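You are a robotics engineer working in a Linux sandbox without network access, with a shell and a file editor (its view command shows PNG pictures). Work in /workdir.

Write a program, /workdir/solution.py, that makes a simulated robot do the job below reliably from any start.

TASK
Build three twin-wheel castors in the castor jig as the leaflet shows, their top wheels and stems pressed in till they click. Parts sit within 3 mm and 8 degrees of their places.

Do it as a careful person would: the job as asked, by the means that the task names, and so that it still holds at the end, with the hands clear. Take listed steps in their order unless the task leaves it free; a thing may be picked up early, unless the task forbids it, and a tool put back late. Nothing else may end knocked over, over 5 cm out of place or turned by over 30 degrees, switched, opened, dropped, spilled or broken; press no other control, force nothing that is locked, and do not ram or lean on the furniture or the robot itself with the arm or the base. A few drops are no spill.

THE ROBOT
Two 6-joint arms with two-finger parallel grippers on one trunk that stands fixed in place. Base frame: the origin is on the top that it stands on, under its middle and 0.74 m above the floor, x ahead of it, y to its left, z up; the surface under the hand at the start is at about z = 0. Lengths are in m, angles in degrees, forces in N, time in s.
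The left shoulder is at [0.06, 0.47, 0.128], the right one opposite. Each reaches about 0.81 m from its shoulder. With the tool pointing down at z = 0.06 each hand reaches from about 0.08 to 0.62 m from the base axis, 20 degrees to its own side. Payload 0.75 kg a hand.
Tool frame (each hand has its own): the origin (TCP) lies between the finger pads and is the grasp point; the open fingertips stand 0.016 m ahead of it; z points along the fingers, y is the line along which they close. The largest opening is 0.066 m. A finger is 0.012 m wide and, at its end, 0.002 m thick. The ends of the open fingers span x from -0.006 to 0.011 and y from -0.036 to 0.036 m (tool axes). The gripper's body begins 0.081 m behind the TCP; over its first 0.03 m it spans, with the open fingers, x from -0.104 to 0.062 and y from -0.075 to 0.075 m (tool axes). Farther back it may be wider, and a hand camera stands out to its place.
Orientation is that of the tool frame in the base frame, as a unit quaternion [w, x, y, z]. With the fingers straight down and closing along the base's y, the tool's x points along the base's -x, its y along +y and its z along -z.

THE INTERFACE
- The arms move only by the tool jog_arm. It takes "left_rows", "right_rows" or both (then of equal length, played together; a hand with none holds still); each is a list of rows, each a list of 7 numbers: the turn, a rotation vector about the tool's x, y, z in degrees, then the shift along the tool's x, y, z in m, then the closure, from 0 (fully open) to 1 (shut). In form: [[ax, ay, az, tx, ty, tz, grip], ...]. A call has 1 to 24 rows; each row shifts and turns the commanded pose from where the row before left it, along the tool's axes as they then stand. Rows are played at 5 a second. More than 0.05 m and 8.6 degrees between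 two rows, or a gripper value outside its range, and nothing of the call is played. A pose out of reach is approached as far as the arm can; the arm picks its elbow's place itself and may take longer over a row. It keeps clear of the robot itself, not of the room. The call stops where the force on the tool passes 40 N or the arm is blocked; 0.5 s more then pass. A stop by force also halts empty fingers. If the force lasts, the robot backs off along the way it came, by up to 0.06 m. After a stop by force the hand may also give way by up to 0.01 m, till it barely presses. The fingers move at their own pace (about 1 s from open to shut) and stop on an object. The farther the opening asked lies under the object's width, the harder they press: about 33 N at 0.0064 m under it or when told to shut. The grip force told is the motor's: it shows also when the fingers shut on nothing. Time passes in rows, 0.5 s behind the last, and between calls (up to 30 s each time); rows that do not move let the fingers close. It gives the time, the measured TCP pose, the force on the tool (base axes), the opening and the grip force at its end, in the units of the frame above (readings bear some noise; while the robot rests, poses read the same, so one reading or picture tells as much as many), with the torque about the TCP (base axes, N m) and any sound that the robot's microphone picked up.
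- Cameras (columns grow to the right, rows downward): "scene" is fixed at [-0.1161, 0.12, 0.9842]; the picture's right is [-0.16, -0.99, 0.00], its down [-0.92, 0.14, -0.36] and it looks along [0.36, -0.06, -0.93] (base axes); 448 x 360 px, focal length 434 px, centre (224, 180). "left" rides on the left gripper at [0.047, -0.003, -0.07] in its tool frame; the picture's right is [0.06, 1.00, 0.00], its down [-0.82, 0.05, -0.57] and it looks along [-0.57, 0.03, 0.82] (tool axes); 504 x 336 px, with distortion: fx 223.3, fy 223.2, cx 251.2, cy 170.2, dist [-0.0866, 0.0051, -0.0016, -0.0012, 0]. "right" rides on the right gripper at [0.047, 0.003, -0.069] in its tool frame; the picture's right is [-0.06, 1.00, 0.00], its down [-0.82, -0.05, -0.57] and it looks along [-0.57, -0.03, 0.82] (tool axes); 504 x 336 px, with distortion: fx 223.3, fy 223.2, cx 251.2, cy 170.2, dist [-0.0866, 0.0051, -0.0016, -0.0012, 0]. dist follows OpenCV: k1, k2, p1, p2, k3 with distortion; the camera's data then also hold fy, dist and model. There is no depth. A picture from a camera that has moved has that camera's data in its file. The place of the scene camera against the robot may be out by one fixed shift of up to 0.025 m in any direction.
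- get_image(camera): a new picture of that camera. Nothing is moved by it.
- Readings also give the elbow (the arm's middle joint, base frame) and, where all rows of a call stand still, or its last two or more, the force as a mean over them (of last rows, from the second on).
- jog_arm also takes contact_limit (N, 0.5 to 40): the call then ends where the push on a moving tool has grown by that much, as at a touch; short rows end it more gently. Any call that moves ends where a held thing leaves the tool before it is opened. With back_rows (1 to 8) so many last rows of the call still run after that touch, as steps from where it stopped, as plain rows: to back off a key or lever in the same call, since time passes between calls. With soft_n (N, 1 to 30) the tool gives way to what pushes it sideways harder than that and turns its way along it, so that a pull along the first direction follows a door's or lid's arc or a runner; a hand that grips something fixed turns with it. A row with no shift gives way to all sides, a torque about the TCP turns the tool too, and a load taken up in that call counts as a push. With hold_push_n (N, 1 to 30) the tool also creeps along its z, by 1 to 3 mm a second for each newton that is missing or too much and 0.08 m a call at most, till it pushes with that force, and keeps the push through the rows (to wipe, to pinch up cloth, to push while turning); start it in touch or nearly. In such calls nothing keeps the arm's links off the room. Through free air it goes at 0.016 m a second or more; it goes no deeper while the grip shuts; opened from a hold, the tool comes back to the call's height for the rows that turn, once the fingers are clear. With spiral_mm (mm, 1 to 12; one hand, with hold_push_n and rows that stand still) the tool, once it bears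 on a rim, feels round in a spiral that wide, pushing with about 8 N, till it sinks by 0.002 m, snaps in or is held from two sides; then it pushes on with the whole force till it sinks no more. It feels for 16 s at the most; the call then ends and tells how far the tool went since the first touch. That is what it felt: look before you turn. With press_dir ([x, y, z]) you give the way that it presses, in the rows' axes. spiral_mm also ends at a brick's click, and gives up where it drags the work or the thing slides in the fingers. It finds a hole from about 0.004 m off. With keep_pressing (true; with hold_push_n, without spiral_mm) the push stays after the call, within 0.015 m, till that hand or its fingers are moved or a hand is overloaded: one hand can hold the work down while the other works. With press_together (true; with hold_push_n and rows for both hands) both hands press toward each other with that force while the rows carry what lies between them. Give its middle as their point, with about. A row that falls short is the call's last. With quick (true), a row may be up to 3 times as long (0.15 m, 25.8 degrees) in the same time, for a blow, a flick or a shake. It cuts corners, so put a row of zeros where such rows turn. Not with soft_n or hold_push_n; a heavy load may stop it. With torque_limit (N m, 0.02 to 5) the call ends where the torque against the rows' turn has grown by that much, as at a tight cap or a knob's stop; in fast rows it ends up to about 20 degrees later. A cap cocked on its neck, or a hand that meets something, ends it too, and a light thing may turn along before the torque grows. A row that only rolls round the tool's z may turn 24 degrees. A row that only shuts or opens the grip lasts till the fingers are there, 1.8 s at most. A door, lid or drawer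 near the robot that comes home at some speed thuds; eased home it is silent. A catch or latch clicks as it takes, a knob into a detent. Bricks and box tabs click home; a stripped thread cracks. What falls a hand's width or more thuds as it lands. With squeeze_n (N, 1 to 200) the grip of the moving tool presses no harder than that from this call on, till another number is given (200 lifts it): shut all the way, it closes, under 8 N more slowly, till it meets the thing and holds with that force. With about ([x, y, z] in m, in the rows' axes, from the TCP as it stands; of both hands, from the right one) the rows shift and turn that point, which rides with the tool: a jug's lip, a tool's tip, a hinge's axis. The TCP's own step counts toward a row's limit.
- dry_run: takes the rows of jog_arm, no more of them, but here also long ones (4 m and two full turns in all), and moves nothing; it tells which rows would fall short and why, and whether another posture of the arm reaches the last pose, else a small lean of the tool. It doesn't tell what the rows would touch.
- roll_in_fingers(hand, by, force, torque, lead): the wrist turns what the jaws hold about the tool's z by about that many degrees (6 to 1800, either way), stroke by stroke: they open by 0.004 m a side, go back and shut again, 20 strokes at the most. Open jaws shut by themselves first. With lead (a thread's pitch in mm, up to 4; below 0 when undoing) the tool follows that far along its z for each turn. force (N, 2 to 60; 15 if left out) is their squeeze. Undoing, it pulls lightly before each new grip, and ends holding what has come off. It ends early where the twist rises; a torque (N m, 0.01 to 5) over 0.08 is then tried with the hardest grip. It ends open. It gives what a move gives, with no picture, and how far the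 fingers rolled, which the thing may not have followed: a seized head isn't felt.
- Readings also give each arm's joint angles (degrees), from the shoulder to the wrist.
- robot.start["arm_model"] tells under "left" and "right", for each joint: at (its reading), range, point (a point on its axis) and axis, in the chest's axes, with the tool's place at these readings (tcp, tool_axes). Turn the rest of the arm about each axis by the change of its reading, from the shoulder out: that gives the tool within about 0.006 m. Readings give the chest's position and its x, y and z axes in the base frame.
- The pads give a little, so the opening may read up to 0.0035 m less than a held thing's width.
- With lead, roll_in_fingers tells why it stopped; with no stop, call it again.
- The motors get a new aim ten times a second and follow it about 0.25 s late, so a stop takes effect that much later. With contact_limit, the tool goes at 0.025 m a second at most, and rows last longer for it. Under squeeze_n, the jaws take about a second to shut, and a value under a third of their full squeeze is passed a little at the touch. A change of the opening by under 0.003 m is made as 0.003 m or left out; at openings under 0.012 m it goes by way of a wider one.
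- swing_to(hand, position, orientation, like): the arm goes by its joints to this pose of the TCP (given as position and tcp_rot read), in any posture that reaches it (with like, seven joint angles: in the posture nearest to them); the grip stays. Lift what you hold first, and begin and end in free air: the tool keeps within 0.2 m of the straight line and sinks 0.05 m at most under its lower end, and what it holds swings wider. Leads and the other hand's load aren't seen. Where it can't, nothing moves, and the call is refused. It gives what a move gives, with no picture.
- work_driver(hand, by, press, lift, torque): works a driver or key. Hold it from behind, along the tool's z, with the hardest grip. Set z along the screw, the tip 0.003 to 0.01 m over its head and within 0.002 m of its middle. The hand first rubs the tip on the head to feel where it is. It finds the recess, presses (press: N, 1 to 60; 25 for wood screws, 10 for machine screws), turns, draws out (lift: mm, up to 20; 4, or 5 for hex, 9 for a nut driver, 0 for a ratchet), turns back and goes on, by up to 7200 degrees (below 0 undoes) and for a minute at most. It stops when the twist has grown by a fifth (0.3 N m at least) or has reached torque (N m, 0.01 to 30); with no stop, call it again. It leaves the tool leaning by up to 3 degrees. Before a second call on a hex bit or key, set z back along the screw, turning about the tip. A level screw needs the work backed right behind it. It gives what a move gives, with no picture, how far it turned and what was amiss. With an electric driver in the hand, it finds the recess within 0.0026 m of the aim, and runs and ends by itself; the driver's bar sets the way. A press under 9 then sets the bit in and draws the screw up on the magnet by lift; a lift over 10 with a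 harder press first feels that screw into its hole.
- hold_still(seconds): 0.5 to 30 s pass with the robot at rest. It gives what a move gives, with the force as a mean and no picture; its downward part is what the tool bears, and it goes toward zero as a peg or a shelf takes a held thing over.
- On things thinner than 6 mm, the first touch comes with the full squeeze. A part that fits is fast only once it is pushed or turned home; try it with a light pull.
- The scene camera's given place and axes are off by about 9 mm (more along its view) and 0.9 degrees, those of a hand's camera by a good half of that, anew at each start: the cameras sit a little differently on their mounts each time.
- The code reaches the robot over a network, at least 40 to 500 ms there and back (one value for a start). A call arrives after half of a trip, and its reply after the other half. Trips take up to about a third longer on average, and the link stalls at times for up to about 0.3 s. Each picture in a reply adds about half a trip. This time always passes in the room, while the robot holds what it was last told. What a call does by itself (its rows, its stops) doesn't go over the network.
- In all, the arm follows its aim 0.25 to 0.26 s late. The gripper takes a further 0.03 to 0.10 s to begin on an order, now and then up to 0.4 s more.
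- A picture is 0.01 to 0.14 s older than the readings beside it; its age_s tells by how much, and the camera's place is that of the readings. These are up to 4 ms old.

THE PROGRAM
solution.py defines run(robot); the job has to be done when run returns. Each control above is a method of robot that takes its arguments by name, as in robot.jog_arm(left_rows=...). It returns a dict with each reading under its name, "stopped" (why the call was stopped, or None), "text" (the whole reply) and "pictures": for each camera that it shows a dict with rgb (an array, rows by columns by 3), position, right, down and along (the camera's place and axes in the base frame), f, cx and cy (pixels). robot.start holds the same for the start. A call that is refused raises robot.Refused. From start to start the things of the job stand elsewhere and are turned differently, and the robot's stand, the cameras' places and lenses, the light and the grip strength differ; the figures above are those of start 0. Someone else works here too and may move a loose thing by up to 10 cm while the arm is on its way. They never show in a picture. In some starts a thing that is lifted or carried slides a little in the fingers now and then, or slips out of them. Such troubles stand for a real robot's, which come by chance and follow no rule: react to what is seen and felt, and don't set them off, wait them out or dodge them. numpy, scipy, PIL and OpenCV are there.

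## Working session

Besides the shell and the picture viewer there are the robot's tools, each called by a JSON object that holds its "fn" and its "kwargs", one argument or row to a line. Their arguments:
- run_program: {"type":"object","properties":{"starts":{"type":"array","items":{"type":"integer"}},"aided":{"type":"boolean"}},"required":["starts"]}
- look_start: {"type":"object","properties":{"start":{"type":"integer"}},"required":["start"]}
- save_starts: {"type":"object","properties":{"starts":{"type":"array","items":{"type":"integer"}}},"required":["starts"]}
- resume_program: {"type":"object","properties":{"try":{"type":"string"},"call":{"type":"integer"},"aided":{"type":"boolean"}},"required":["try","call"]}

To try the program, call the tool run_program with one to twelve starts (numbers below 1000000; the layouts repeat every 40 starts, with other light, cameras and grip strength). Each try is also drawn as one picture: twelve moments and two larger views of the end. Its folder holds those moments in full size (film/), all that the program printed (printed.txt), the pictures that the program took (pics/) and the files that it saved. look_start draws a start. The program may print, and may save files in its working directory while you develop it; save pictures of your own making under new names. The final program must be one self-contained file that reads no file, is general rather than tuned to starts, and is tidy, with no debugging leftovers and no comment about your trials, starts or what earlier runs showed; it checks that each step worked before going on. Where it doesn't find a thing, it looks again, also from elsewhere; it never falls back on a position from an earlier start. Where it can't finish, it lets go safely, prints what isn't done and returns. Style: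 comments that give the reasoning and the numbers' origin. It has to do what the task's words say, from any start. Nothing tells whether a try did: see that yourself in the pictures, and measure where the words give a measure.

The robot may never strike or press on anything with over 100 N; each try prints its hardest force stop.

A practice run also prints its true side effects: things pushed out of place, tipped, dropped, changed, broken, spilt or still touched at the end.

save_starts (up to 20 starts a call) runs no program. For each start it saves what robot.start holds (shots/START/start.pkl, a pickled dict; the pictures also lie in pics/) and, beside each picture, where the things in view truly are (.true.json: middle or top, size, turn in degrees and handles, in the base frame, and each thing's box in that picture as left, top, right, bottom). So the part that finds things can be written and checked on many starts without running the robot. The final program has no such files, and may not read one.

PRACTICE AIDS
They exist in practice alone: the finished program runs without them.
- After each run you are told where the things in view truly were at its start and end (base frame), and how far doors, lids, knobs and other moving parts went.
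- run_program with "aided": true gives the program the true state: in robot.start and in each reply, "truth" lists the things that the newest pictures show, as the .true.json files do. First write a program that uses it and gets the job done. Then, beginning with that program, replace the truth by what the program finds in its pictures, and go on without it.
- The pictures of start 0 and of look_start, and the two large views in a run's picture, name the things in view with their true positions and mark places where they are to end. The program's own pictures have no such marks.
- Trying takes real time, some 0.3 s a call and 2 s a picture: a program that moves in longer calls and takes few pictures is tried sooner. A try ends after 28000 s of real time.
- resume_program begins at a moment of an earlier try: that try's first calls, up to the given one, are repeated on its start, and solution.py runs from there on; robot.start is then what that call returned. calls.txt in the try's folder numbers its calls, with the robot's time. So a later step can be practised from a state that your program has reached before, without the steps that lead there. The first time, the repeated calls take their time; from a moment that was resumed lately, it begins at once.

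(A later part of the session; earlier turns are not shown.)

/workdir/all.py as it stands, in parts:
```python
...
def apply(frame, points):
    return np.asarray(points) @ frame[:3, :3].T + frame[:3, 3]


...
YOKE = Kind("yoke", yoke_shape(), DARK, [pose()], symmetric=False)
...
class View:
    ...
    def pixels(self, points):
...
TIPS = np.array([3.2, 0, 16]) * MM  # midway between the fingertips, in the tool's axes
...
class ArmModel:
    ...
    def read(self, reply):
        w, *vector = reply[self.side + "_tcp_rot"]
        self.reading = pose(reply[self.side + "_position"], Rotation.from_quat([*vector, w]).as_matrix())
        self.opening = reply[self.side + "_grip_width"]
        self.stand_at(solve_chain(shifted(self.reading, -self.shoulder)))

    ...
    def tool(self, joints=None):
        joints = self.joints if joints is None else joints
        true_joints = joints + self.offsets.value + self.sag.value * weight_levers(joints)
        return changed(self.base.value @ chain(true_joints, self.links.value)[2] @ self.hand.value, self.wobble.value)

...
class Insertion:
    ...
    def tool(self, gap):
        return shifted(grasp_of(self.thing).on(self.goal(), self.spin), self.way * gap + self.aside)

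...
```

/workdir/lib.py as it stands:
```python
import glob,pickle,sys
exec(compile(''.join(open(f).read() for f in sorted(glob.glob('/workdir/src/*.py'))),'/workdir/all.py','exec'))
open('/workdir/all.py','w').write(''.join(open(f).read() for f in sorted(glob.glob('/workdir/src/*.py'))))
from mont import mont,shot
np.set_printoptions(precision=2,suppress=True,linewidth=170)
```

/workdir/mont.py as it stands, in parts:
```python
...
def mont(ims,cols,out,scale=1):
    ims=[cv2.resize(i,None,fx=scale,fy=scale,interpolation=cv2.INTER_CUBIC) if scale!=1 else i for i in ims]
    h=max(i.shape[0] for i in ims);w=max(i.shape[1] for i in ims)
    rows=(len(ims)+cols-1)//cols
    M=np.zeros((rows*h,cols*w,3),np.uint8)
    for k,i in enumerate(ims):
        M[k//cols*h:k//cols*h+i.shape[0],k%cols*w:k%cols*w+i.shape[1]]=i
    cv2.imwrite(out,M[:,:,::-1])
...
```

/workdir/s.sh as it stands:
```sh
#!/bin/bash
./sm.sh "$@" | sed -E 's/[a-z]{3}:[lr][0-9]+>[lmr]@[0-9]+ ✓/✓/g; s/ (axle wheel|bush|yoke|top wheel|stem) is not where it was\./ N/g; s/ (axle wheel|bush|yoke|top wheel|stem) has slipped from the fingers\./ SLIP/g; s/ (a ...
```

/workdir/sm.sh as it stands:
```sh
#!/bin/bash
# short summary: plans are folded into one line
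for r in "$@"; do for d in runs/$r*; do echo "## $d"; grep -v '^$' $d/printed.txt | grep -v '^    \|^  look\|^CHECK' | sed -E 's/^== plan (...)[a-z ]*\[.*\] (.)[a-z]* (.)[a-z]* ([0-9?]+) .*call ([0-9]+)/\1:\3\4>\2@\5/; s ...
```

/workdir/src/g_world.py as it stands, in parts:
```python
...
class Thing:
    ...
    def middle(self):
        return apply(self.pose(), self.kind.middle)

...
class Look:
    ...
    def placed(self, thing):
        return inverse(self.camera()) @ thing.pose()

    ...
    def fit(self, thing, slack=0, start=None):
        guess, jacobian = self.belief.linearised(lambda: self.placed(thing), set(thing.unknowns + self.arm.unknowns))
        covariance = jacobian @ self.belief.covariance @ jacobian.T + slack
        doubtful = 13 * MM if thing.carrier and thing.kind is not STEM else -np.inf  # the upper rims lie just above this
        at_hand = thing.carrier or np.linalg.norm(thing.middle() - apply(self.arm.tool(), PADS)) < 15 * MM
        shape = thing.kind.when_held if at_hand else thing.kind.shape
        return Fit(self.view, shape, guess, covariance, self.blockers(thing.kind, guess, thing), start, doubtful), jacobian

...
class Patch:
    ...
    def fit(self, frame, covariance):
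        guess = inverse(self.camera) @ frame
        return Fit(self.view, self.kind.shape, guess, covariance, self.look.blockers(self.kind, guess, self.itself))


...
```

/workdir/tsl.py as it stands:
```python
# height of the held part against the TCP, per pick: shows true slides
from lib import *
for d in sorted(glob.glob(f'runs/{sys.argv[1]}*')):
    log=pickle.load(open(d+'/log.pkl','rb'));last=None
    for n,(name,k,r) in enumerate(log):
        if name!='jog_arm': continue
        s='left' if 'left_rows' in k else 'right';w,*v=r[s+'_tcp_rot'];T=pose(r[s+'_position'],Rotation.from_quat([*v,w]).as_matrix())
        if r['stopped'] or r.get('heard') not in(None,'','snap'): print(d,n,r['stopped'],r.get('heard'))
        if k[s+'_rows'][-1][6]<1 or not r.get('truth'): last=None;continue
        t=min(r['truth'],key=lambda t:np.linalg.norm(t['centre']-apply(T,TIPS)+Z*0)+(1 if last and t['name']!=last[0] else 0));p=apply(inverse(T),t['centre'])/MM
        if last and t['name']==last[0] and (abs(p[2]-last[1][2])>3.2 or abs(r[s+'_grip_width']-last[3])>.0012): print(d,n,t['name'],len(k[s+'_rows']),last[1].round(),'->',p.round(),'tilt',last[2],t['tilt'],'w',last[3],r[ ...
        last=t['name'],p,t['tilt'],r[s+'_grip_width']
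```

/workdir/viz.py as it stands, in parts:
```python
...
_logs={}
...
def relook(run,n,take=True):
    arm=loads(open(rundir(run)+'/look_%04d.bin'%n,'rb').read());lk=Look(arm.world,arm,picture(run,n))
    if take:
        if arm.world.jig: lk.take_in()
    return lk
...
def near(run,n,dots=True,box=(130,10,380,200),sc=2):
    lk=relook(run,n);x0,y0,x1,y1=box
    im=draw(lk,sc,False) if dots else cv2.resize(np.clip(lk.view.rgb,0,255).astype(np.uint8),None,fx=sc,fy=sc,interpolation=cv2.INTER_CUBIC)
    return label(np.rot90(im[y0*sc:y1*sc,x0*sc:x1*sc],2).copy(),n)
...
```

{"fn": "run_program", "kwargs": {
  "starts": [28,30,31,32,33,34,35,36,37,38,39,2],
  "aided": true
}}

```text
start 28: the program ran to its end; ended at 886 s after 522 calls; force stops 0; side effects: none; picture: runs/027_start28/film.png
truly, at the start (base frame, m): axle wheel middle [0.267, 0.329, 0.021], turned -19.0 degrees; brass bush middle [0.383, 0.058, 0.008], turned -108.0 degrees; castor yoke middle [0.315, 0.1, 0.008], turned -71.0 degrees; axle wheel middle [0.154, 0.349, 0.021], turned 89.0 degrees; brass bush middle [0.424, -0.091, 0.008], turned 56.0 degrees; castor yoke middle [0.339, 0.187, 0.008], turned -107.0 degrees; axle wheel middle [0.467, 0.203, 0.021], turned 25.0 degrees; brass bush middle [0.233, -0.204, 0.008], turned 156.0 degrees; castor yoke middle [0.257, 0.195, 0.008], turned -104.0 degrees; snap wheel middle [0.351, -0.38, 0.008], turned -17.0 degrees; castor stem middle [0.237, -0.315, 0.021], turned -90.0 degrees; snap wheel middle [0.087, -0.11, 0.008], turned 99.0 degrees; castor stem middle [0.237, -0.361, 0.021], turned -90.0 degrees; snap wheel middle [0.392, -0.194, 0.008], turned 49.0 degrees; castor stem middle [0.237, -0.406, 0.021], turned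 -90.0 degrees; leaflet middle [0.59, -0.132, 0.133], turned -88.0 degrees
truly, at the end (base frame, m): axle wheel middle [0.306, -0.015, 0.033], turned -67.0 degrees; brass bush middle [0.306, -0.015, 0.035], turned -109.0 degrees; castor yoke middle [0.293, -0.185, 0.035], turned -91.0 degrees; axle wheel middle [0.306, -0.185, 0.033], turned 33.0 degrees; brass bush middle [0.306, -0.1, 0.035], turned 28.0 degrees; castor yoke middle [0.293, -0.101, 0.035], turned -89.0 degrees; axle wheel middle [0.306, -0.1, 0.033], turned -20.0 degrees; castor yoke middle [0.293, -0.015, 0.035], turned -90.0 degrees; snap wheel middle [0.306, -0.015, 0.052], turned 26.0 degrees; snap wheel middle [0.306, -0.185, 0.052], turned 83.0 degrees; castor stem middle [0.266, -0.166, 0.034], turned -92.0 degrees; snap wheel middle [0.306, -0.1, 0.052], turned 64.0 degrees; castor stem middle [0.265, -0.083, 0.034], turned -89.0 degrees

start 30: the program ran to its end; ended at 861 s after 533 calls; force stops 0; side effects: none; picture: runs/027_start30/film.png
truly, at the start (base frame, m): axle wheel middle [0.202, 0.322, 0.021], turned -141.0 degrees; brass bush middle [0.259, -0.022, 0.008], turned -9.0 degrees; castor yoke middle [0.306, 0.113, 0.008], turned -63.0 degrees; axle wheel middle [0.189, 0.219, 0.021], turned 125.0 degrees; brass bush middle [0.31, 0.454, 0.008], turned -142.0 degrees; castor yoke middle [0.298, 0.249, 0.008], turned -110.0 degrees; axle wheel middle [0.471, 0.32, 0.021], turned 141.0 degrees; brass bush middle [0.072, 0.037, 0.008], turned 16.0 degrees; castor yoke middle [0.335, 0.341, 0.008], turned -64.0 degrees; snap wheel middle [0.305, -0.198, 0.008], turned 70.0 degrees; castor stem middle [0.137, -0.264, 0.021], turned -90.0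 degrees; snap wheel middle [0.298, -0.38, 0.008], turned 11.0 degrees; castor stem middle [0.137, -0.311, 0.021], turned -90.0 degrees; snap wheel middle [0.203, -0.529, 0.008], turned -149.0 degrees; leaflet middle [0.493, 0.008, 0.133], turned -96.0 degrees
truly, at the end (base frame, m): castor yoke middle [0.193, -0.135, 0.035], turned -90.0 degrees; axle wheel middle [0.206, 0.035, 0.033], turned 124.0 degrees; castor yoke middle [0.194, 0.035, 0.035], turned -91.0 degrees; axle wheel middle [0.206, -0.135, 0.033], turned 110.0 degrees; castor yoke middle [0.192, -0.05, 0.035], turned -90.0 degrees; snap wheel middle [0.206, 0.035, 0.052], turned 67.0 degrees; castor stem middle [0.164, -0.032, 0.034], turned -90.0 degrees; snap wheel middle [0.205, -0.05, 0.052], turned 73.0 degrees; castor stem middle [0.166, 0.053, 0.034], turned -90.0 degrees; snap wheel middle [0.206, -0.135, 0.052], turned -74.0 degrees; castor stem middle [0.165, -0.117, 0.034], turned -89.0 degrees

start 31: the program ran to its end; ended at 2118 s after 1012 calls; force stops 0; side effects: none; picture: runs/027_start31/film.png
truly, at the start (base frame, m): axle wheel middle [0.502, 0.196, 0.021], turned 148.0 degrees; brass bush middle [0.349, 0.248, 0.008], turned 130.0 degrees; castor yoke middle [0.318, 0.063, 0.008], turned -67.0 degrees; axle wheel middle [0.166, -0.141, 0.021], turned 129.0 degrees; brass bush middle [0.216, 0.104, 0.008], turned 89.0 degrees; castor yoke middle [0.288, 0.236, 0.008], turned -103.0 degrees; axle wheel middle [0.191, 0.266, 0.021], turned 159.0 degrees; brass bush middle [0.155, 0.126, 0.008], turned -131.0 degrees; castor yoke middle [0.467, 0.288, 0.008], turned -95.0 degrees; snap wheel middle [0.168, -0.236, 0.008], turned 174.0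 degrees; castor stem middle [0.237, -0.315, 0.021], turned -90.0 degrees; snap wheel middle [0.323, -0.491, 0.008], turned 45.0 degrees; castor stem middle [0.237, -0.361, 0.021], turned -90.0 degrees; snap wheel middle [0.452, -0.414, 0.008], turned -34.0 degrees; castor stem middle [0.237, -0.406, 0.021], turned -90.0 degrees; leaflet middle [0.586, -0.096, 0.133], turned -96.0 degrees
truly, at the end (base frame, m): axle wheel middle [0.306, -0.1, 0.033], turned 102.0 degrees; castor yoke middle [0.291, -0.184, 0.035], turned -93.0 degrees; axle wheel middle [0.304, -0.185, 0.033], turned 101.0 degrees; brass bush middle [0.304, -0.184, 0.035], turned 23.0 degrees; castor yoke middle [0.292, -0.016, 0.035], turned -90.0 degrees; axle wheel middle [0.305, -0.015, 0.033], turned 99.0 degrees; brass bush middle [0.306, -0.101, 0.035], turned -131.0 degrees; castor yoke middle [0.293, -0.101, 0.035], turned -90.0 degrees; snap wheel middle [0.304, -0.185, 0.052], turned 161.0 degrees; castor stem middle [0.264, 0.002, 0.034], turned -90.0 degrees; snap wheel middle [0.306, -0.1, 0.052], turned 105.0 degrees; castor stem middle [0.265, -0.082, 0.034], turned -89.0 degrees; snap wheel middle [0.305, -0.015, 0.052], turned 26.0 degrees; castor stem middle [0.326, -0.286, 0.008], turned -89.0 degrees

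start 32: the program ran to its end; ended at 1340 s after 708 calls; force stops 0; side effects: none; picture: runs/027_start32/film.png
truly, at the start (base frame, m): axle wheel middle [0.296, 0.279, 0.021], turned -153.0 degrees; brass bush middle [0.175, 0.203, 0.008], turned 67.0 degrees; castor yoke middle [0.446, 0.205, 0.008], turned -104.0 degrees; axle wheel middle [0.424, 0.104, 0.021], turned 48.0 degrees; brass bush middle [0.252, 0.211, 0.008], turned 36.0 degrees; castor yoke middle [0.273, 0.363, 0.008], turned -78.0 degrees; axle wheel middle [0.256, 0.474, 0.021], turned -28.0 degrees; brass bush middle [0.361, 0.124, 0.008], turned 98.0 degrees; castor yoke middle [0.473, 0.421, 0.008], turned -51.0 degrees; snap wheel middle [0.146, -0.199, 0.008], turned -109.0 degrees; castor stem middle [0.237, -0.165, 0.021], turned -90.0 degrees; snap wheel middle [0.171, -0.008, 0.008], turned -40.0 degrees; castor stem middle [0.237, -0.211, 0.021], turned -90.0 degrees; snap wheel middle [0.396, -0.296, 0.008], turned 115.0 degrees; castor stem middle [0.237, -0.256, 0.021], turned -90.0 degrees; leaflet middle [0.609, -0.024, 0.133], turned -89.0 degrees
truly, at the end (base frame, m): axle wheel middle [0.305, 0.05, 0.033], turned 177.0 degrees; castor yoke middle [0.293, -0.036, 0.035], turned -90.0 degrees; axle wheel middle [0.306, -0.035, 0.033], turned 33.0 degrees; castor yoke middle [0.292, 0.136, 0.035], turned -92.0 degrees; axle wheel middle [0.306, 0.135, 0.033], turned -74.0 degrees; castor yoke middle [0.293, 0.05, 0.035], turned -89.0 degrees; snap wheel middle [0.306, -0.035, 0.052], turned -126.0 degrees; castor stem middle [0.264, 0.068, 0.034], turned -89.0 degrees; snap wheel middle [0.306, 0.135, 0.052], turned -10.0 degrees;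 castor stem middle [0.265, -0.018, 0.034], turned -90.0 degrees; snap wheel middle [0.305, 0.05, 0.052], turned 145.0 degrees; castor stem middle [0.316, 0.268, 0.008], turned -131.0 degrees

start 33: the program ran to its end; ended at 1511 s after 682 calls; force stops 0; side effects: none; picture: runs/027_start33/film.png
truly, at the start (base frame, m): axle wheel middle [0.294, 0.318, 0.021], turned -95.0 degrees; brass bush middle [0.503, 0.191, 0.008], turned -139.0 degrees; castor yoke middle [0.36, 0.129, 0.008], turned -113.0 degrees; axle wheel middle [0.582, 0.273, 0.021], turned 177.0 degrees; brass bush middle [0.406, 0.055, 0.008], turned -6.0 degrees; castor yoke middle [0.296, 0.235, 0.008], turned -124.0 degrees; axle wheel middle [0.214, 0.135, 0.021], turned -146.0 degrees; brass bush middle [0.368, 0.272, 0.008], turned 164.0 degrees; castor yoke middle [0.464, 0.327, 0.008], turned -82.0 degrees; snap wheel middle [0.201, -0.031, 0.008], turned 73.0 degrees; castor stem middle [0.237, -0.265, 0.021], turned -90.0 degrees; snap wheel middle [0.237, -0.47, 0.008], turned -168.0 degrees; castor stem middle [0.237, -0.311, 0.021], turned -90.0 degrees; snap wheel middle [0.358, -0.375, 0.008], turned -147.0 degrees; castor stem middle [0.237, -0.356, 0.021], turned -90.0 degrees; leaflet middle [0.583, -0.083, 0.133], turned -96.0 degrees
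truly, at the end (base frame, m): axle wheel middle [0.306, 0.035, 0.033], turned -126.0 degrees; castor yoke middle [0.293, -0.137, 0.035], turned -88.0 degrees; axle wheel middle [0.305, -0.05, 0.033], turned 130.0 degrees; castor yoke middle [0.292, -0.05, 0.035], turned -90.0 degrees; axle wheel middle [0.305, -0.135, 0.033], turned -178.0 degrees; castor yoke middle [0.293, 0.034, 0.035], turned -90.0 degrees; snap wheel middle [0.306, 0.035, 0.052], turned 72.0 degrees; castor stem middle [0.265, 0.052, 0.034], turned -90.0 degrees; snap wheel middle [0.305, -0.135, 0.052], turned -111.0 degrees; castor stem middle [0.317, -0.261, 0.008], turned -54.0 degrees; snap wheel middle [0.305, -0.05, 0.052], turned -103.0 degrees; castor stem middle [0.367, -0.235, 0.008], turned -56.0 degrees

start 34: the program ran to its end; ended at 2930 s after 1176 calls; force stops 0; side effects: none; picture: runs/027_start34/film.png
truly, at the start (base frame, m): axle wheel middle [0.241, 0.068, 0.021], turned -38.0 degrees; brass bush middle [0.379, 0.249, 0.008], turned 97.0 degrees; castor yoke middle [0.363, 0.101, 0.008], turned -81.0 degrees; axle wheel middle [0.157, 0.304, 0.021], turned -162.0 degrees; brass bush middle [0.394, -0.176, 0.008], turned -146.0 degrees; castor yoke middle [0.422, 0.182, 0.008], turned -104.0 degrees; axle wheel middle [0.41, 0.01, 0.021], turned -83.0 degrees; castor yoke middle [0.378, 0.303, 0.008], turned -88.0 degrees; snap wheel middle [0.218, -0.213, 0.008], turned 141.0 degrees; castor stem middle [0.237, -0.314, 0.021], turned -90.0 degrees; snap wheel middle [0.13, -0.299, 0.008], turned -72.0 degrees; castor stem middle [0.237, -0.361, 0.021], turned -90.0 degrees; snap wheel middle [0.452, -0.318, 0.008], turned 176.0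 degrees; castor stem middle [0.237, -0.406, 0.021], turned -90.0 degrees; leaflet middle [0.57, -0.052, 0.133], turned -88.0 degrees
truly, at the end (base frame, m): axle wheel middle [0.305, -0.1, 0.033], turned -54.0 degrees; castor yoke middle [0.293, -0.185, 0.035], turned -90.0 degrees; axle wheel middle [0.305, -0.015, 0.033], turned 154.0 degrees; brass bush middle [0.306, -0.184, 0.035], turned -175.0 degrees; castor yoke middle [0.293, -0.1, 0.035], turned -90.0 degrees; axle wheel middle [0.305, -0.184, 0.033], turned -98.0 degrees; castor yoke middle [0.292, -0.017, 0.035], turned -89.0 degrees; snap wheel middle [0.305, -0.1, 0.052], turned 171.0 degrees; castor stem middle [0.237, -0.314, 0.021], turned -90.0 degrees; snap wheel middle [0.305, -0.015, 0.052], turned -86.0 degrees; castor stem middle [0.237, -0.361, 0.021], turned -90.0 degrees; castor stem middle [0.237, -0.406, 0.021], turned -90.0 degrees

start 35: the program ran to its end; ended at 1100 s after 625 calls; force stops 0; side effects: none; picture: runs/027_start35/film.png
truly, at the start (base frame, m): axle wheel middle [0.218, -0.156, 0.021], turned 115.0 degrees; brass bush middle [0.024, 0.111, 0.008], turned 114.0 degrees; castor yoke middle [0.27, 0.121, 0.008], turned -105.0 degrees; axle wheel middle [0.402, 0.0, 0.021], turned -159.0 degrees; brass bush middle [0.129, -0.065, 0.008], turned -126.0 degrees; castor yoke middle [0.269, 0.238, 0.008], turned -68.0 degrees; axle wheel middle [0.151, 0.31, 0.021], turned 127.0 degrees; brass bush middle [0.51, 0.322, 0.008], turned -172.0 degrees; castor yoke middle [0.394, 0.302, 0.008], turned -62.0 degrees; snap wheel middle [0.214, -0.249, 0.008], turned 170.0 degrees; castor stem middle [0.237, -0.315, 0.021], turned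 -90.0 degrees; snap wheel middle [0.347, -0.546, 0.008], turned -13.0 degrees; castor stem middle [0.237, -0.361, 0.021], turned -90.0 degrees; snap wheel middle [0.391, -0.207, 0.008], turned 124.0 degrees; castor stem middle [0.237, -0.406, 0.021], turned -90.0 degrees; leaflet middle [0.578, -0.17, 0.133], turned -91.0 degrees
truly, at the end (base frame, m): axle wheel middle [0.306, -0.185, 0.033], turned 115.0 degrees; castor yoke middle [0.293, -0.1, 0.035], turned -90.0 degrees; axle wheel middle [0.305, -0.1, 0.033], turned -159.0 degrees; castor yoke middle [0.293, -0.185, 0.035], turned -90.0 degrees; axle wheel middle [0.305, -0.015, 0.034], turned 95.0 degrees; castor yoke middle [0.291, -0.016, 0.036], turned -90.0 degrees; snap wheel middle [0.305, -0.1, 0.052], turned 170.0 degrees; castor stem middle [0.265, -0.167, 0.034], turned -90.0 degrees; snap wheel middle [0.304, -0.015, 0.053], turned 61.0 degrees; castor stem middle [0.263, 0.002, 0.033], turned -97.0 degrees; snap wheel middle [0.305, -0.185, 0.052], turned -177.0 degrees; castor stem middle [0.265, -0.082, 0.034], turned -90.0 degrees

start 36: the program ran to its end; ended at 911 s after 602 calls; force stops 0; side effects: none; picture: runs/027_start36/film.png
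truly, at the start (base frame, m): axle wheel middle [0.397, 0.069, 0.021], turned 10.0 degrees; brass bush middle [0.416, 0.391, 0.008], turned -17.0 degrees; castor yoke middle [0.375, 0.267, 0.008], turned -80.0 degrees; axle wheel middle [0.041, 0.176, 0.021], turned 147.0 degrees; brass bush middle [0.256, 0.279, 0.008], turned -143.0 degrees; castor yoke middle [0.492, 0.358, 0.008], turned -99.0 degrees; axle wheel middle [0.215, 0.211, 0.021], turned 54.0 degrees; castor yoke middle [0.29, 0.434, 0.008], turned -123.0 degrees; snap wheel middle [0.199, 0.111, 0.008], turned 120.0 degrees; castor stem middle [0.237, -0.115, 0.021], turned -90.0 degrees; snap wheel middle [0.457, -0.305, 0.008], turned 76.0 degrees; castor stem middle [0.237, -0.161, 0.021], turned -90.0 degrees; snap wheel middle [0.235, -0.315, 0.008], turned 72.0 degrees; castor stem middle [0.237, -0.206, 0.021], turned -90.0 degrees; leaflet middle [0.58, 0.065, 0.133], turned -95.0 degrees
truly, at the end (base frame, m): axle wheel middle [0.305, 0.185, 0.033], turned 37.0 degrees; castor yoke middle [0.293, 0.1, 0.035], turned -90.0 degrees; axle wheel middle [0.306, 0.015, 0.033], turned 176.0 degrees; castor yoke middle [0.293, 0.185, 0.035], turned -89.0 degrees; axle wheel middle [0.306, 0.1, 0.033], turned 59.0 degrees; castor yoke middle [0.293, 0.014, 0.035], turned -90.0 degrees; snap wheel middle [0.305, 0.185, 0.052], turned 133.0 degrees; castor stem middle [0.265, 0.033, 0.034], turned -90.0 degrees; snap wheel middle [0.306, 0.015, 0.052], turned 119.0 degrees; castor stem middle [0.265, 0.118, 0.034], turned -89.0 degrees; snap wheel middle [0.305, 0.1, 0.052], turned 91.0 degrees; castor stem middle [0.264, 0.202, 0.034], turned -91.0 degrees

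start 37: the program ran to its end; ended at 714 s after 481 calls; force stops 0; side effects: none; picture: runs/027_start37/film.png
truly, at the start (base frame, m): axle wheel middle [0.116, 0.046, 0.021], turned 128.0 degrees; brass bush middle [0.375, -0.087, 0.008], turned -34.0 degrees; castor yoke middle [0.328, 0.066, 0.008], turned -52.0 degrees; axle wheel middle [0.176, -0.038, 0.021], turned 166.0 degrees; brass bush middle [0.329, 0.253, 0.008], turned -94.0 degrees; castor yoke middle [0.392, 0.167, 0.008], turned -92.0 degrees; axle wheel middle [0.485, 0.208, 0.021], turned 144.0 degrees; brass bush middle [0.253, 0.064, 0.008], turned 132.0 degrees; castor yoke middle [0.266, 0.31, 0.008], turned -85.0 degrees; snap wheel middle [0.345, -0.318, 0.008], turned -161.0 degrees; castor stem middle [0.237, -0.315, 0.021], turned -90.0 degrees; snap wheel middle [0.089, -0.346, 0.008], turned 14.0 degrees; castor stem middle [0.237, -0.361, 0.021], turned -90.0 degrees; snap wheel middle [0.319, -0.46, 0.008], turned 96.0 degrees; castor stem middle [0.237, -0.406, 0.021], turned -90.0 degrees; leaflet middle [0.561, -0.127, 0.133], turned -88.0 degrees
truly, at the end (base frame, m): axle wheel middle [0.306, -0.185, 0.033], turned 126.0 degrees; castor yoke middle [0.294, -0.185, 0.035], turned -90.0 degrees; axle wheel middle [0.305, -0.1, 0.033], turned 152.0 degrees; castor yoke middle [0.293, -0.101, 0.035], turned -90.0 degrees; axle wheel middle [0.305, -0.015, 0.033], turned 85.0 degrees; brass bush middle [0.306, -0.101, 0.035], turned 117.0 degrees; castor yoke middle [0.293, -0.015, 0.035], turned -91.0 degrees; snap wheel middle [0.305, -0.015, 0.052], turned -130.0 degrees; snap wheel middle [0.305, -0.1, 0.052], turned 1.0 degrees;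 castor stem middle [0.265, -0.083, 0.034], turned -90.0 degrees; snap wheel middle [0.306, -0.185, 0.052], turned 142.0 degrees; castor stem middle [0.265, -0.167, 0.034], turned -89.0 degrees

start 38: the program ran to its end; ended at 1346 s after 689 calls; force stops 0; side effects: none; picture: runs/027_start38/film.png
truly, at the start (base frame, m): axle wheel middle [0.177, 0.165, 0.021], turned 135.0 degrees; castor yoke middle [0.418, 0.115, 0.008], turned -90.0 degrees; axle wheel middle [0.402, -0.027, 0.021], turned -105.0 degrees; brass bush middle [0.366, 0.027, 0.008], turned 95.0 degrees; castor yoke middle [0.496, 0.184, 0.008], turned -73.0 degrees; axle wheel middle [0.207, 0.26, 0.021], turned 64.0 degrees; castor yoke middle [0.357, 0.213, 0.008], turned -104.0 degrees; snap wheel middle [0.376, -0.159, 0.008], turned 166.0 degrees; castor stem middle [0.237, -0.265, 0.021], turned -90.0 degrees; snap wheel middle [0.324, -0.33, 0.008], turned 121.0 degrees; castor stem middle [0.237, -0.311, 0.021], turned -90.0 degrees; snap wheel middle [0.291, -0.453, 0.008], turned 15.0 degrees; castor stem middle [0.237, -0.356, 0.021], turned -90.0 degrees; leaflet middle [0.59, -0.119, 0.133], turned -87.0 degrees
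truly, at the end (base frame, m): castor yoke middle [0.291, -0.051, 0.035], turned -86.0 degrees; axle wheel middle [0.306, -0.135, 0.033], turned -111.0 degrees; castor yoke middle [0.292, -0.136, 0.035], turned -87.0 degrees; axle wheel middle [0.305, -0.05, 0.033], turned 63.0 degrees; castor yoke middle [0.293, 0.034, 0.035], turned -90.0 degrees; snap wheel middle [0.306, -0.135, 0.052], turned -155.0 degrees; castor stem middle [0.265, 0.053, 0.034], turned -90.0 degrees; snap wheel middle [0.306, 0.035, 0.052], turned 150.0 degrees; castor stem middle [0.209, -0.105, 0.008], turned -50.0 degrees; snap wheel middle [0.305, -0.05, 0.052], turned 74.0 degrees; castor stem middle [0.332, -0.29, 0.008], turned -57.0 degrees

start 39: the program ran to its end; ended at 801 s after 550 calls; force stops 0; side effects: none; picture: runs/027_start39/film.png
truly, at the start (base frame, m): axle wheel middle [0.173, -0.12, 0.021], turned 6.0 degrees; brass bush middle [0.388, -0.136, 0.008], turned -69.0 degrees; castor yoke middle [0.387, 0.052, 0.008], turned -63.0 degrees; axle wheel middle [0.386, -0.074, 0.021], turned 122.0 degrees; brass bush middle [0.312, 0.05, 0.008], turned -74.0 degrees; castor yoke middle [0.296, 0.255, 0.008], turned -95.0 degrees; axle wheel middle [0.13, 0.339, 0.021], turned 121.0 degrees; brass bush middle [0.21, 0.095, 0.008], turned -126.0 degrees; castor yoke middle [0.408, 0.264, 0.008], turned -68.0 degrees; snap wheel middle [0.382, -0.227, 0.008], turned -135.0 degrees; castor stem middle [0.237, -0.315, 0.021], turned -90.0 degrees; snap wheel middle [0.494, -0.469, 0.008], turned 120.0 degrees; castor stem middle [0.237, -0.361, 0.021], turned -90.0 degrees; snap wheel middle [0.331, -0.449, 0.008], turned 7.0 degrees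; castor stem middle [0.237, -0.406, 0.021], turned -90.0 degrees; leaflet middle [0.585, -0.042, 0.133], turned -86.0 degrees
truly, at the end (base frame, m): axle wheel middle [0.306, -0.1, 0.033], turned -6.0 degrees; castor yoke middle [0.293, -0.101, 0.035], turned -90.0 degrees; axle wheel middle [0.305, -0.185, 0.033], turned 121.0 degrees; castor yoke middle [0.291, -0.014, 0.035], turned -90.0 degrees; axle wheel middle [0.305, -0.014, 0.033], turned -148.0 degrees; brass bush middle [0.306, -0.101, 0.035], turned -152.0 degrees; castor yoke middle [0.293, -0.185, 0.035], turned -90.0 degrees; snap wheel middle [0.306, -0.1, 0.052], turned -87.0 degrees; castor stem middle [0.263, 0.004, 0.034], turned -90.0 degrees; snap wheel middle [0.305, -0.185, 0.052], turned 165.0 degrees; castor stem middle [0.265, -0.167, 0.034], turned -89.0 degrees; snap wheel middle [0.305, -0.014, 0.052], turned 71.0 degrees; castor stem middle [0.265, -0.083, 0.034], turned -89.0 degrees

start 2: the program ran to its end; ended at 800 s after 519 calls; force stops 0; side effects: none; picture: runs/027_start2/film.png
truly, at the start (base frame, m): axle wheel middle [0.303, 0.25, 0.021], turned 115.0 degrees; castor yoke middle [0.388, 0.091, 0.008], turned -103.0 degrees; axle wheel middle [0.513, 0.122, 0.021], turned 23.0 degrees; castor yoke middle [0.387, 0.199, 0.008], turned -105.0 degrees; axle wheel middle [0.232, 0.08, 0.021], turned 136.0 degrees; castor yoke middle [0.398, 0.324, 0.008], turned -49.0 degrees; snap wheel middle [0.4, -0.119, 0.008], turned -105.0 degrees; castor stem middle [0.237, -0.315, 0.021], turned -90.0 degrees; snap wheel middle [0.228, -0.202, 0.008], turned 7.0 degrees; castor stem middle [0.237, -0.361, 0.021], turned -90.0 degrees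; snap wheel middle [0.08, -0.202, 0.008], turned 25.0 degrees; castor stem middle [0.237, -0.406, 0.021], turned -90.0 degrees; leaflet middle [0.587, -0.153, 0.133], turned -89.0 degrees
truly, at the end (base frame, m): axle wheel middle [0.305, -0.016, 0.033], turned 54.0 degrees; castor yoke middle [0.292, -0.017, 0.035], turned -89.0 degrees; axle wheel middle [0.306, -0.101, 0.033], turned -8.0 degrees; brass bush middle [0.305, -0.016, 0.035], turned -98.0 degrees; castor yoke middle [0.294, -0.186, 0.035], turned -90.0 degrees; axle wheel middle [0.306, -0.185, 0.033], turned 107.0 degrees; castor yoke middle [0.293, -0.101, 0.035], turned -91.0 degrees; snap wheel middle [0.306, -0.185, 0.052], turned -58.0 degrees; snap wheel middle [0.305, -0.016, 0.052], turned 67.0 degrees; castor stem middle [0.265, -0.168, 0.034], turned -89.0 degrees; snap wheel middle [0.306, -0.101, 0.052], turned -4.0 degrees; castor stem middle [0.266, -0.082, 0.034], turned -90.0 degrees
```

```bash
cd /workdir && ./s.sh 027
```

```text
## runs/027_start2
✓✓✓✓✓✓yok:l0>l@177 miss17 miss13 ✓✓yok:l0>r@245 T@254 ✓✓✓✓✓chk1 ✓chk1 ste:r0>l@453 miss13 ✓chk1 chk1 chk1 
## runs/027_start28
✓✓axl:l0>r@71 T@80 ✓✓✓✓✓yok:l14>m@209 T@217 ✓yok:l0>m@248 T@257 yok:r0>m@265 miss16 ✓✓✓✓✓✓✓chk1 chk1 chk1 
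## runs/027_start30
✓✓✓✓✓✓✓✓yok:l15>r@209 T@217 ✓✓✓✓✓ste:r0>l@373 miss16 stem has not gone in. T@403 chk1 EX@413(83/97,z8,e7) ste:r1>l@423 miss16 ✓✓chk1 chk1 chk1 chk1 
## runs/027_start31
axl:r0>m@43 N ✓✓✓✓✓✓✓yok:l0>r@202 T@211 ✓yok:l15>r@243 T@252 ✓✓✓✓ste:r0>r@351 stem has not gone in. T@375 chk1 EX@385(83/97,z8,e6) ste:r0>r@394 stem has not gone in. T@416 chk1 EX@426(83/97,z8,e6) ste:r0>r@435 stem has not gone in. T@454 chk1 EX@464(83/97,z8,e7) ste:r1>r@473 stem has not gone in. T@490 chk1 EX@500(83/97,z8,e7) ste:r1>m@509 miss12 ✓ste:r1>l@561 miss16 ✓ste:r1>r@622 stem has not gone in. T@645 chk1 EX@655(83/97,z8,e6) ste:r1>r@664 SLIP EX@674(83/97,z8,e6) ste:r1>r@683 WAY ste:r4>r@685 miss15 miss14 miss14 miss14 miss15 miss14 miss14 miss15 stem has not gone in. T@767 chk1 EX@779(83/97,z8,e7) ste:r1>r@789 miss8 miss8 miss8 miss8 miss14 miss8 miss9 miss9 stem has not gone in. T@889 chk1 EX@906(83/97,z8,e7) ste:r1>r@915 right hand is far from where it should be. ste:r1>r@919 right hand is far from where it should be. ste:r1>r@923 stem has not gone in. T@948 chk1 EX@962(83/97,
## runs/027_start32
✓✓✓✓✓✓✓✓✓✓✓✓✓✓ste:r0>l@422 miss17 stem has not gone in. T@453 chk1 EX@463(90/90,z21,e3) ste:r0>l@473 stem has not gone in. T@495 chk1 EX@505(83/97,z8,e1) ste:l1>l@516 stem has not gone in. T@545 chk1 EX@556(83/97,z8,e1) ste:l1>l@565 miss13 miss8 miss8 miss8 miss9 stem has not gone in. T@627 chk1 EX@641(83/97,z8,e2) ste:l1>l@650 stem has shifted in the fingers. T@660 chk1 EX@670(83/97,z8,e2) ste:l1>l@679 stem has not gone in. T@698 chk1 GIVING UP the work does not get on Not done: the stem of the left castor. 
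## runs/027_start33
✓✓✓bus:l0>l@91 N EX@97(0/0,z8,e6) ✓✓✓✓✓yok:l14>r@218 T@227 ✓✓✓✓ste:r0>r@324 stem has not gone in. T@347 chk1 EX@357(83/97,z8,e8) ste:r0>r@366 stem has not gone in. T@385 chk1 EX@394(83/97,z8,e7) ✓chk1 ste:r1>r@453 miss15 stem has not gone in. T@484 chk1 EX@494(83/97,z8,e8) ste:r1>r@503 stem has not gone in. T@524 chk1 EX@533(83/97,z8,e8) ste:r1>r@542 stem has not gone in. T@559 chk1 EX@569(83/97,z8,e8) ste:r1>r@578 stem has not gone in. T@600 chk1 EX@609(83/97,z8,e8) ste:r1>r@618 stem has not gone in. T@639 chk1 EX@649(83/97,z8,e8) ste:r1>r@658 stem has not gone in. T@675 GIVING UP the work does not get on Not done: the stem of the middle castor. Not done: the stem of the right castor. 
## runs/027_start34
✓✓✓✓✓✓✓yok:l14>r@188 T@196 ✓yok:l2>m@228 T@238 yok:r0>m@246 miss17 ✓✓✓top:r0>r@330 N Setback: no top wheel is to be found. top:r0>r@402 N Setback: no top wheel is to be found. Setback: no top wheel is to be found. top:r0>r@485 N Setback: no top wheel is to be found. Setback: no top wheel is to be found. Setback: no top wheel is to be found. Setback: no top wheel is to be found. top:r0>r@682 N Setback: no top wheel is to be found. top:r0>r@760 N Setback: no top wheel is to be found. Setback: no top wheel is to be found. top:r0>r@874 N Setback: no top wheel is to be found. Setback: no top wheel is to be found. Setback: no top wheel is to be found. Setback: no top wheel is to be found. top:r0>r@1060 N Setback: no top wheel is to be found. Setback: no top wheel is to be found. Setback: no top wheel is to be found. GIVING UP the work does not get on Not done: the top wheel of the right castor
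## runs/027_start35
✓✓✓EX@111(0/0,z8,e7) ✓✓✓✓✓yok:l14>r@255 T@265 ✓✓✓✓ste:r0>r@374 SLIP EX@392(83a/97,z13,e11) ste:r0>m@401 right hand is far from where it should be. ✓chk1 ste:r0>r@468 WAY ✓ste:r1>l@524 T@534 chk1 EX@550(83/97,z8,e5) ✓chk1 chk1 chk1 
## runs/027_start36
✓✓✓bus:l0>l@102 N EX@108(0/0,z8,e9) ✓✓✓yok:l0>r@188 miss17 ✓✓✓✓✓✓✓ste:r0>r@407 stem has not gone in. T@436 chk1 EX@447(83/97,z8,e11) ste:r0>r@457 stem has not clicked. ✓✓chk1 chk1 chk1 
## runs/027_start37
✓✓✓bus:l0>l@85 N EX@89(0/0,z8,e7) ✓✓✓✓✓yok:l16>m@212 T@221 ✓✓✓top:r6>m@298 miss11 ✓✓✓✓chk1 chk1 chk1 
## runs/027_start38
✓✓axl:r0>m@79 N ✓✓✓✓✓✓yok:l0>r@225 T@236 ✓✓✓✓ste:r0>r@339 miss13 stem has not gone in. T@359 chk1 EX@372(83/97,z8,e4) ste:r0>m@381 stem has not gone in. T@403 chk1 EX@413(83/97,z8,e4) ✓ste:r1>r@473 stem has not gone in. T@496 chk1 EX@505(83/97,z8,e5) ste:r1>r@514 stem has not gone in. T@536 chk1 EX@545(83/97,z8,e5) ste:r1>m@554 stem has not gone in. T@571 chk1 EX@582(83/97,z8,e4) ste:r1>r@591 stem has not gone in. T@609 chk1 EX@618(83/97,z8,e4) ste:r1>r@627 stem has not gone in. T@645 chk1 EX@654(83/97,z8,e5) ste:r1>r@663 stem has not gone in. T@680 chk1 GIVING UP the work does not get on Not done: the stem of the middle castor. Not done: the stem of the right castor. 
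## runs/027_start39
✓✓✓chk1 ✓✓bus:l1>l@154 N EX@157(0/0,z8,e3) ✓✓yok:l14>r@218 T@232 ✓yok:l16>m@262 T@272 ✓✓✓✓✓✓chk1 ✓chk1 chk1 chk1 
```

```bash
cd /workdir && cat pp.sh; ./pp.sh 027_start33 324 350; python - <<'E'
from viz import *
from viz import _logs
import re
ims=[]
for r in ['33','38','31','32']:
    d='runs/027_start'+r;txt=open(d+'/printed.txt').read()
    for m in list(re.finditer(r'  look (\d+)[^\n]*\nSetback: the stem has not gone in',txt))[:2]:
        n=int(m.group(1));lk=relook(d,n,False);tips=apply(lk.arm.tool(),TIPS)
        t=min([t for t in lk.world.things if t.kind is YOKE],key=lambda t:np.linalg.norm((t.middle()-tips)[:2]))
        f=lk.fit(t)[0];print(r,n,f.length,f.support,f.surprise,lk.view.pixels(apply(lk.placed(t),t.kind.middle)))
        ims.append(near(d,n,box=(100,0,400,170),sc=1))
    _logs.clear()
mont(ims,4,'v/a.png')
E
```

```text
#!/bin/bash
# pp.sh RUN from to
grep -v '^$' $(ls -d runs/$1*|head -1)/printed.txt | awk -v a=$2 -v b=$3 '($1=="steer"||$1=="look"){n=$2} n>=a&&n<=b' | grep -v CHECK | sed -E 's/ +/ /g; s/\[ /[/g; s/steer //' | cut -c1-140
 look 326 right ji st st st 
 329 [0.8 0. 1.1 0.4 -0.7 -0.5] 234 push 0 [3.4, 0.6, 3.2] z 13.8 x 228.5 
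 look 330 right ji st st st 
 331 [-2. -1. -1.6 0.1 -0.2 -0.6] 134 push 0 [-1.2, -1.9, 1.5] z 11.1 x 225.5 
 332 [1. 0.5 0.8 0.3 -0.5 -0.5] 234 push 0 [-4.5, -2.1, -1.1] z 13.5 x 228.5 
 333 [0.5 0.3 0.3 0.2 -0.3 -0.5] 134 push 0 [-3.1, -1.5, -1.9] z 13.1 x 228.0 
 look 335 right ji st st st* held [0.2 0. -0.1 0. -0.4 0.1] 14.6
 look 338 right ji le to* st* held [0. 0. -0. -0. -0.1 0.2] 14.6
 339 [-0.7 -1. -0.3 1.1 0. -0.3] 01345 push 0 [-5.5, -6.5, 0.6] z 34.9 x 259.5 
 340 [0.2 -0.8 -0.3 1.2 -0.2 -0.1] 34 push 0 [-3.8, -6.7, 0.7] z 35.0 x 260.4 
 341 [-0.1 0.7 0.3 2.2 -0.3 0.3] 01345 push 0 [-5.3, -5.6, 0.8] z 35.6 x 265.8 
 342 [-0.5 0.3 0.2 2.5 -0.7 -0.2] 0134 push 0 [-5.2, -4.7, 1.6] z 35.4 x 270.8 
 343 [-0.2 0.5 1. 0.6 0.2 -0.1] 01234 push 0 [-7.1, -6.9, 0.4] z 36.3 x 276.1 
 look 344 right ji le to* st* held [0. 0. -0. -0. -0. 0.1] 14.6
Setback: the stem has not gone in.
T@347
 look 348 right ji le to* to* st* held [-0. 0. -0. -0. -0.1 0.1] 14.6
 350 [0.1 -0.3 0.4 -0. 0.3 -0.2] 134 push 0 [-4.8, -4.2, 0.6] z 14.2 x 376.7 
33 344 0 0 0 [207.15 216.  ]
33 382 0 0 0.964513320597348 [205.91 216.57]
38 356 44.40171188495355 0.4771866209579256 0.15632377396820227 [218.81 237.31]
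38 400 0 0 0 [215.25 207.58]
31 372 0 0 0 [205.   227.33]
31 413 0 0 0 [206.91 232.  ]
32 450 0 0 0 [226.2  236.19]
32 492 0 0 0 [228.01 221.2 ]
```

View /workdir/v/a.png

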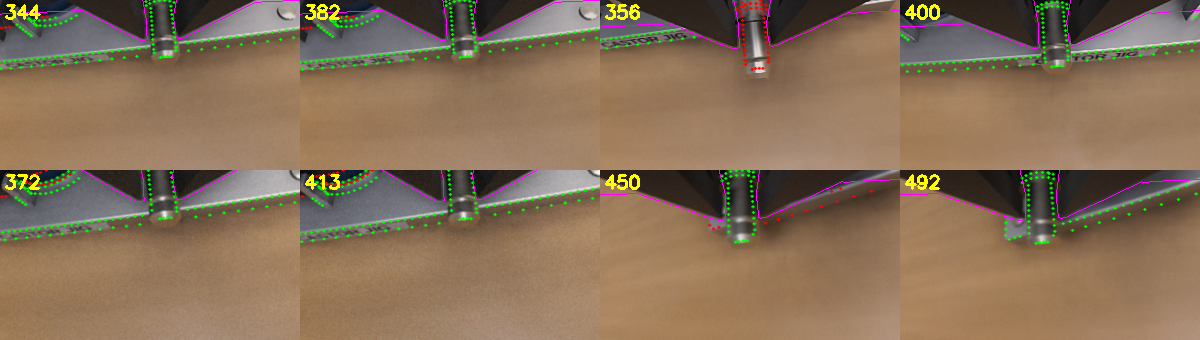

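```bash
cd /workdir && ./pp.sh 027_start38 346 357; ./pp.sh 027_start32 434 451;./pp.sh 027_start30 385 401; cat ts.py; python tsl.py 027 | cut -c1-150 | head -40
```

```text
 look 346 right st st st* held [0.2 -0. 0.1 0. -0.2 -0.1] 14.5
 look 349 right ji le yo* to* st* held [0. -0. 0. 0. 0.3 -0.1] 14.3
 350 [-0.2 -1.5 -0.9 0.6 -0.1 -0.5] 0134 push 0 [-2.2, -2.8, 2.4] z 34.3 x 260.7 
 351 [-0. 0.1 -0. 1. -0.1 -1. ] 134 push 0 [0.8, 3.9, -3.7] z 35.2 x 260.9 
 352 [1.3 0.8 1.8 -1.4 -0.7 0.7] 1234 push 0 [-5.0, -7.1, 0.7] z 37.0 x 267.6 
 353 [-3.9 2.2 1.7 -0.8 -0.4 -0. ] 0134 push 0 [-7.2, -6.7, 4.5] z 36.9 x 269.3 
miss13
 look 356 right ji le yo* to* held [0. -0. -0. -0. 0. 0.] 14.3
Setback: the stem has not gone in.
T@359
 434 [1.4 0. 3.4 1.6 -0.2 -0.1] 01345 push 0 [-4.6, -6.4, 2.0] z 38.1 x 264.5 
 435 [0.2 0.6 2.9 1.6 0.3 -0.1] 134 push 0 [-4.1, -7.7, 0.5] z 37.5 x 263.2 
 436 [0.5 0.3 0.2 1.5 0.2 -0.1] 134 push 0 [-2.9, -6.7, 2.5] z 34.9 x 263.6 
 437 [-1.5 -0.1 -2.2 1.5 -0.1 -0.2] 0134 push 0 [-5.7, -13.3, 0.6] z 32.5 x 267.5 
miss17
 look 440 right to* st* held [0. 0. -0.1 -0. -0.1 0.1] 14.6
 441 [-0.8 -1.5 -2.4 -0.5 -0.3 0.2] 134 push 0 [-1.5, -2.6, -4.2] z 32.3 x 262.3 
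 442 [0.6 0.9 -0.5 0.2 -0.6 0. ] 134 push 0 [6.5, 17.8, -2.4] z 34.2 x 263.7 
 443 [-0.9 -1. -1.8 -0.3 -0.1 0.1] 134 push 0 [2.1, 8.0, -4.2] z 32.9 x 262.2 
 444 [-0.7 -1. -1.2 -0.3 -0.3 0.2] 134 push 0 [-1.4, -3.7, -5.3] z 33.4 x 262.4 
 445 [0.4 0.6 0.3 0.3 -0.6 -0. ] 34 push 0 [4.6, 12.0, -3.3] z 35.0 x 263.5 
 446 [1.1 0.1 -1.6 0.9 0.2 -0. ] 01345 push 0 [-4.4, -8.0, 2.1] z 33.0 x 270.0 
 447 [-3.4 0.6 0.2 1. -0.3 -0.2] 0134 push 0 [-2.0, -2.6, -4.8] z 34.9 x 272.2 
 448 [-0.7 0.5 -0.2 1.5 0. 0. ] 01345 push 0 [-6.4, -13.7, 2.9] z 34.5 x 277.0 
 449 [-3. 0.5 -0.1 1.3 -0.2 0.3] 034 push 0 [-7.4, -14.2, 2.0] z 34.5 x 277.1 
 look 450 right le to* st* held [0. 0. -0. -0. 0. 0.1] 14.6
Setback: the stem has not gone in.
T@453
 look 387 right le to* yo* st* held [0. -0. -0. 0. -0.1 -0.1] 14.4
 388 [-0. -0.1 0.2 -0.3 -0.5 -0.1] 0134 push 0 [0.7, 1.1, 3.3] z 35.1 x 159.9 
 389 [-0.8 -1.8 -3.8 -0.7 0.2 -0.1] 0345 push 0 [-1.9, -10.0, 0.2] z 31.1 x 164.7 
miss16
 look 392 right le to* yo* st* held [-0. -0. -0. 0. -0.1 0. ] 14.4
 393 [0.1 1. 0.6 0.8 -0.7 0. ] 1345 push 0 [0.4, 8.9, -2.7] z 35.5 x 160.9 
 394 [-0.4 -1.9 0.8 0.1 -0.5 -0.2] 34 push 0 [0.8, 1.9, -4.6] z 35.7 x 160.4 
 395 [-0.4 0.5 -0.6 0.8 -0.5 -0.3] 134 push 0 [-1.9, -8.7, 1.5] z 34.3 x 160.4 
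 396 [0.3 -0.5 -0.6 0.9 0.1 -0.2] 01345 push 0 [-0.1, 6.0, -4.2] z 34.3 x 166.2 
 397 [-2.4 2. -0.1 1.6 -0.3 0.1] 0134 push 0 [0.4, 8.4, -2.3] z 34.8 x 169.2 
 398 [-0.4 1.3 0.5 1.7 -0.6 -0.1] 034 push 0 [2.0, 14.2, -2.7] z 35.4 x 174.2 
 399 [-0.2 -0.1 0.5 1.6 -0.2 -0.9] 0134 push 0 [-1.8, -1.6, 2.1] z 35.4 x 177.6 
 look 400 right ji le to* st* st* held [-0. -0. 0. -0. -0. 0.] 14.4
Setback: the stem has not gone in.
T@403
# truth of the thing nearest the tool, in the read tool frame
from lib import *
run=sys.argv[1];a,b=map(int,sys.argv[2:4]);key=sys.argv[4]
log=pickle.load(open(sorted(glob.glob(f'runs/{run}*'))[0]+'/log.pkl','rb'))
for n in range(a,b):
    name,k,r=log[n]
    if name!='jog_arm': continue
    s='left' if 'left_rows' in k else 'right';w,*v=r[s+'_tcp_rot'];T=pose(r[s+'_position'],Rotation.from_quat([*v,w]).as_matrix())
    ts=[t for t in r.get('truth',[]) if key in t['name']]
    if not ts: continue
    t=min(ts,key=lambda t:np.linalg.norm(t['centre']-T[:3,3]))
    print(n,len(k[s+'_rows']),'w%.1f'%(r[s+'_grip_width']/MM),np.array(t['centre'])/MM,t['yaw'],t['tilt'],'in tool',(apply(inverse(T),t['centre'])/MM).round(),r.get('heard') or '',r['stopped'] or '')
runs/027_start31 93 axle wheel 17 [ 2. -8. 13.] -> [-2. -9. 18.] tilt 0 1 w 0.0065 0.0065
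runs/027_start31 671 stopped in row 5 (right hand): the held thing left the tool; the commanded pose is now the measured one None
runs/027_start31 671 castor stem 7 [ 1.  3. 11.] -> [-1. 13. 37.] tilt 97 97 w 0.0143 0.0
runs/027_start33 157 brass bush 13 [ 6. -2. 21.] -> [-3. -5. 17.] tilt 1 2 w 0.012 0.012
runs/027_start33 182 castor yoke 16 [14.  1. 13.] -> [13.  1. 16.] tilt 90 90 w 0.0543 0.0543
runs/027_start33 264 snap wheel 16 [ 2. -5. 13.] -> [  4. -10.  17.] tilt 0 1 w 0.0487 0.0487
runs/027_start33 287 snap wheel 16 [ 3. -8. 13.] -> [  4. -10.  16.] tilt 0 2 w 0.0482 0.0482
runs/027_start33 337 castor stem 14 [-1. -9. 11.] -> [-4. -7. 14.] tilt 90 90 w 0.0146 0.0146
runs/027_start33 412 castor stem 17 [-3. -8. 11.] -> [-5. -6. 15.] tilt 90 89 w 0.0143 0.0143
runs/027_start35 389 stopped in row 4 (right hand): the held thing left the tool; the commanded pose is now the measured one None
runs/027_start35 389 castor stem 13 [ 4. -0.  6.] -> [ 12. -17.  77.] tilt 90 90 w 0.0145 0.0
runs/027_start35 482 castor stem 11 [ 9. -8. 16.] -> [  4. -10.  12.] tilt 91 90 w 0.0142 0.0142
runs/027_start36 196 castor yoke 18 [14. -3. 10.] -> [14.  6.  7.] tilt 90 90 w 0.0543 0.0543
runs/027_start36 362 castor stem 15 [-3. -2. 10.] -> [ 1. -3. 13.] tilt 90 90 w 0.0146 0.0146
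runs/027_start36 505 stopped in row 2 (right hand): the arm was blocked; the commanded pose is now the measured one None
runs/027_start37 463 stopped in row 2 (right hand): the arm was blocked; the commanded pose is now the measured one snap
runs/027_start38 91 axle wheel 17 [ 3.  4. 18.] -> [ 4.  3. 25.] tilt 0 1 w 0.0067 0.0067
runs/027_start38 347 castor stem 7 [ 2. -1.  7.] -> [ 2. -0. 13.] tilt 90 102 w 0.0145 0.0143
runs/027_start39 533 stopped in row 2 (right hand): the arm was blocked; the commanded pose is now the measured one snap
```

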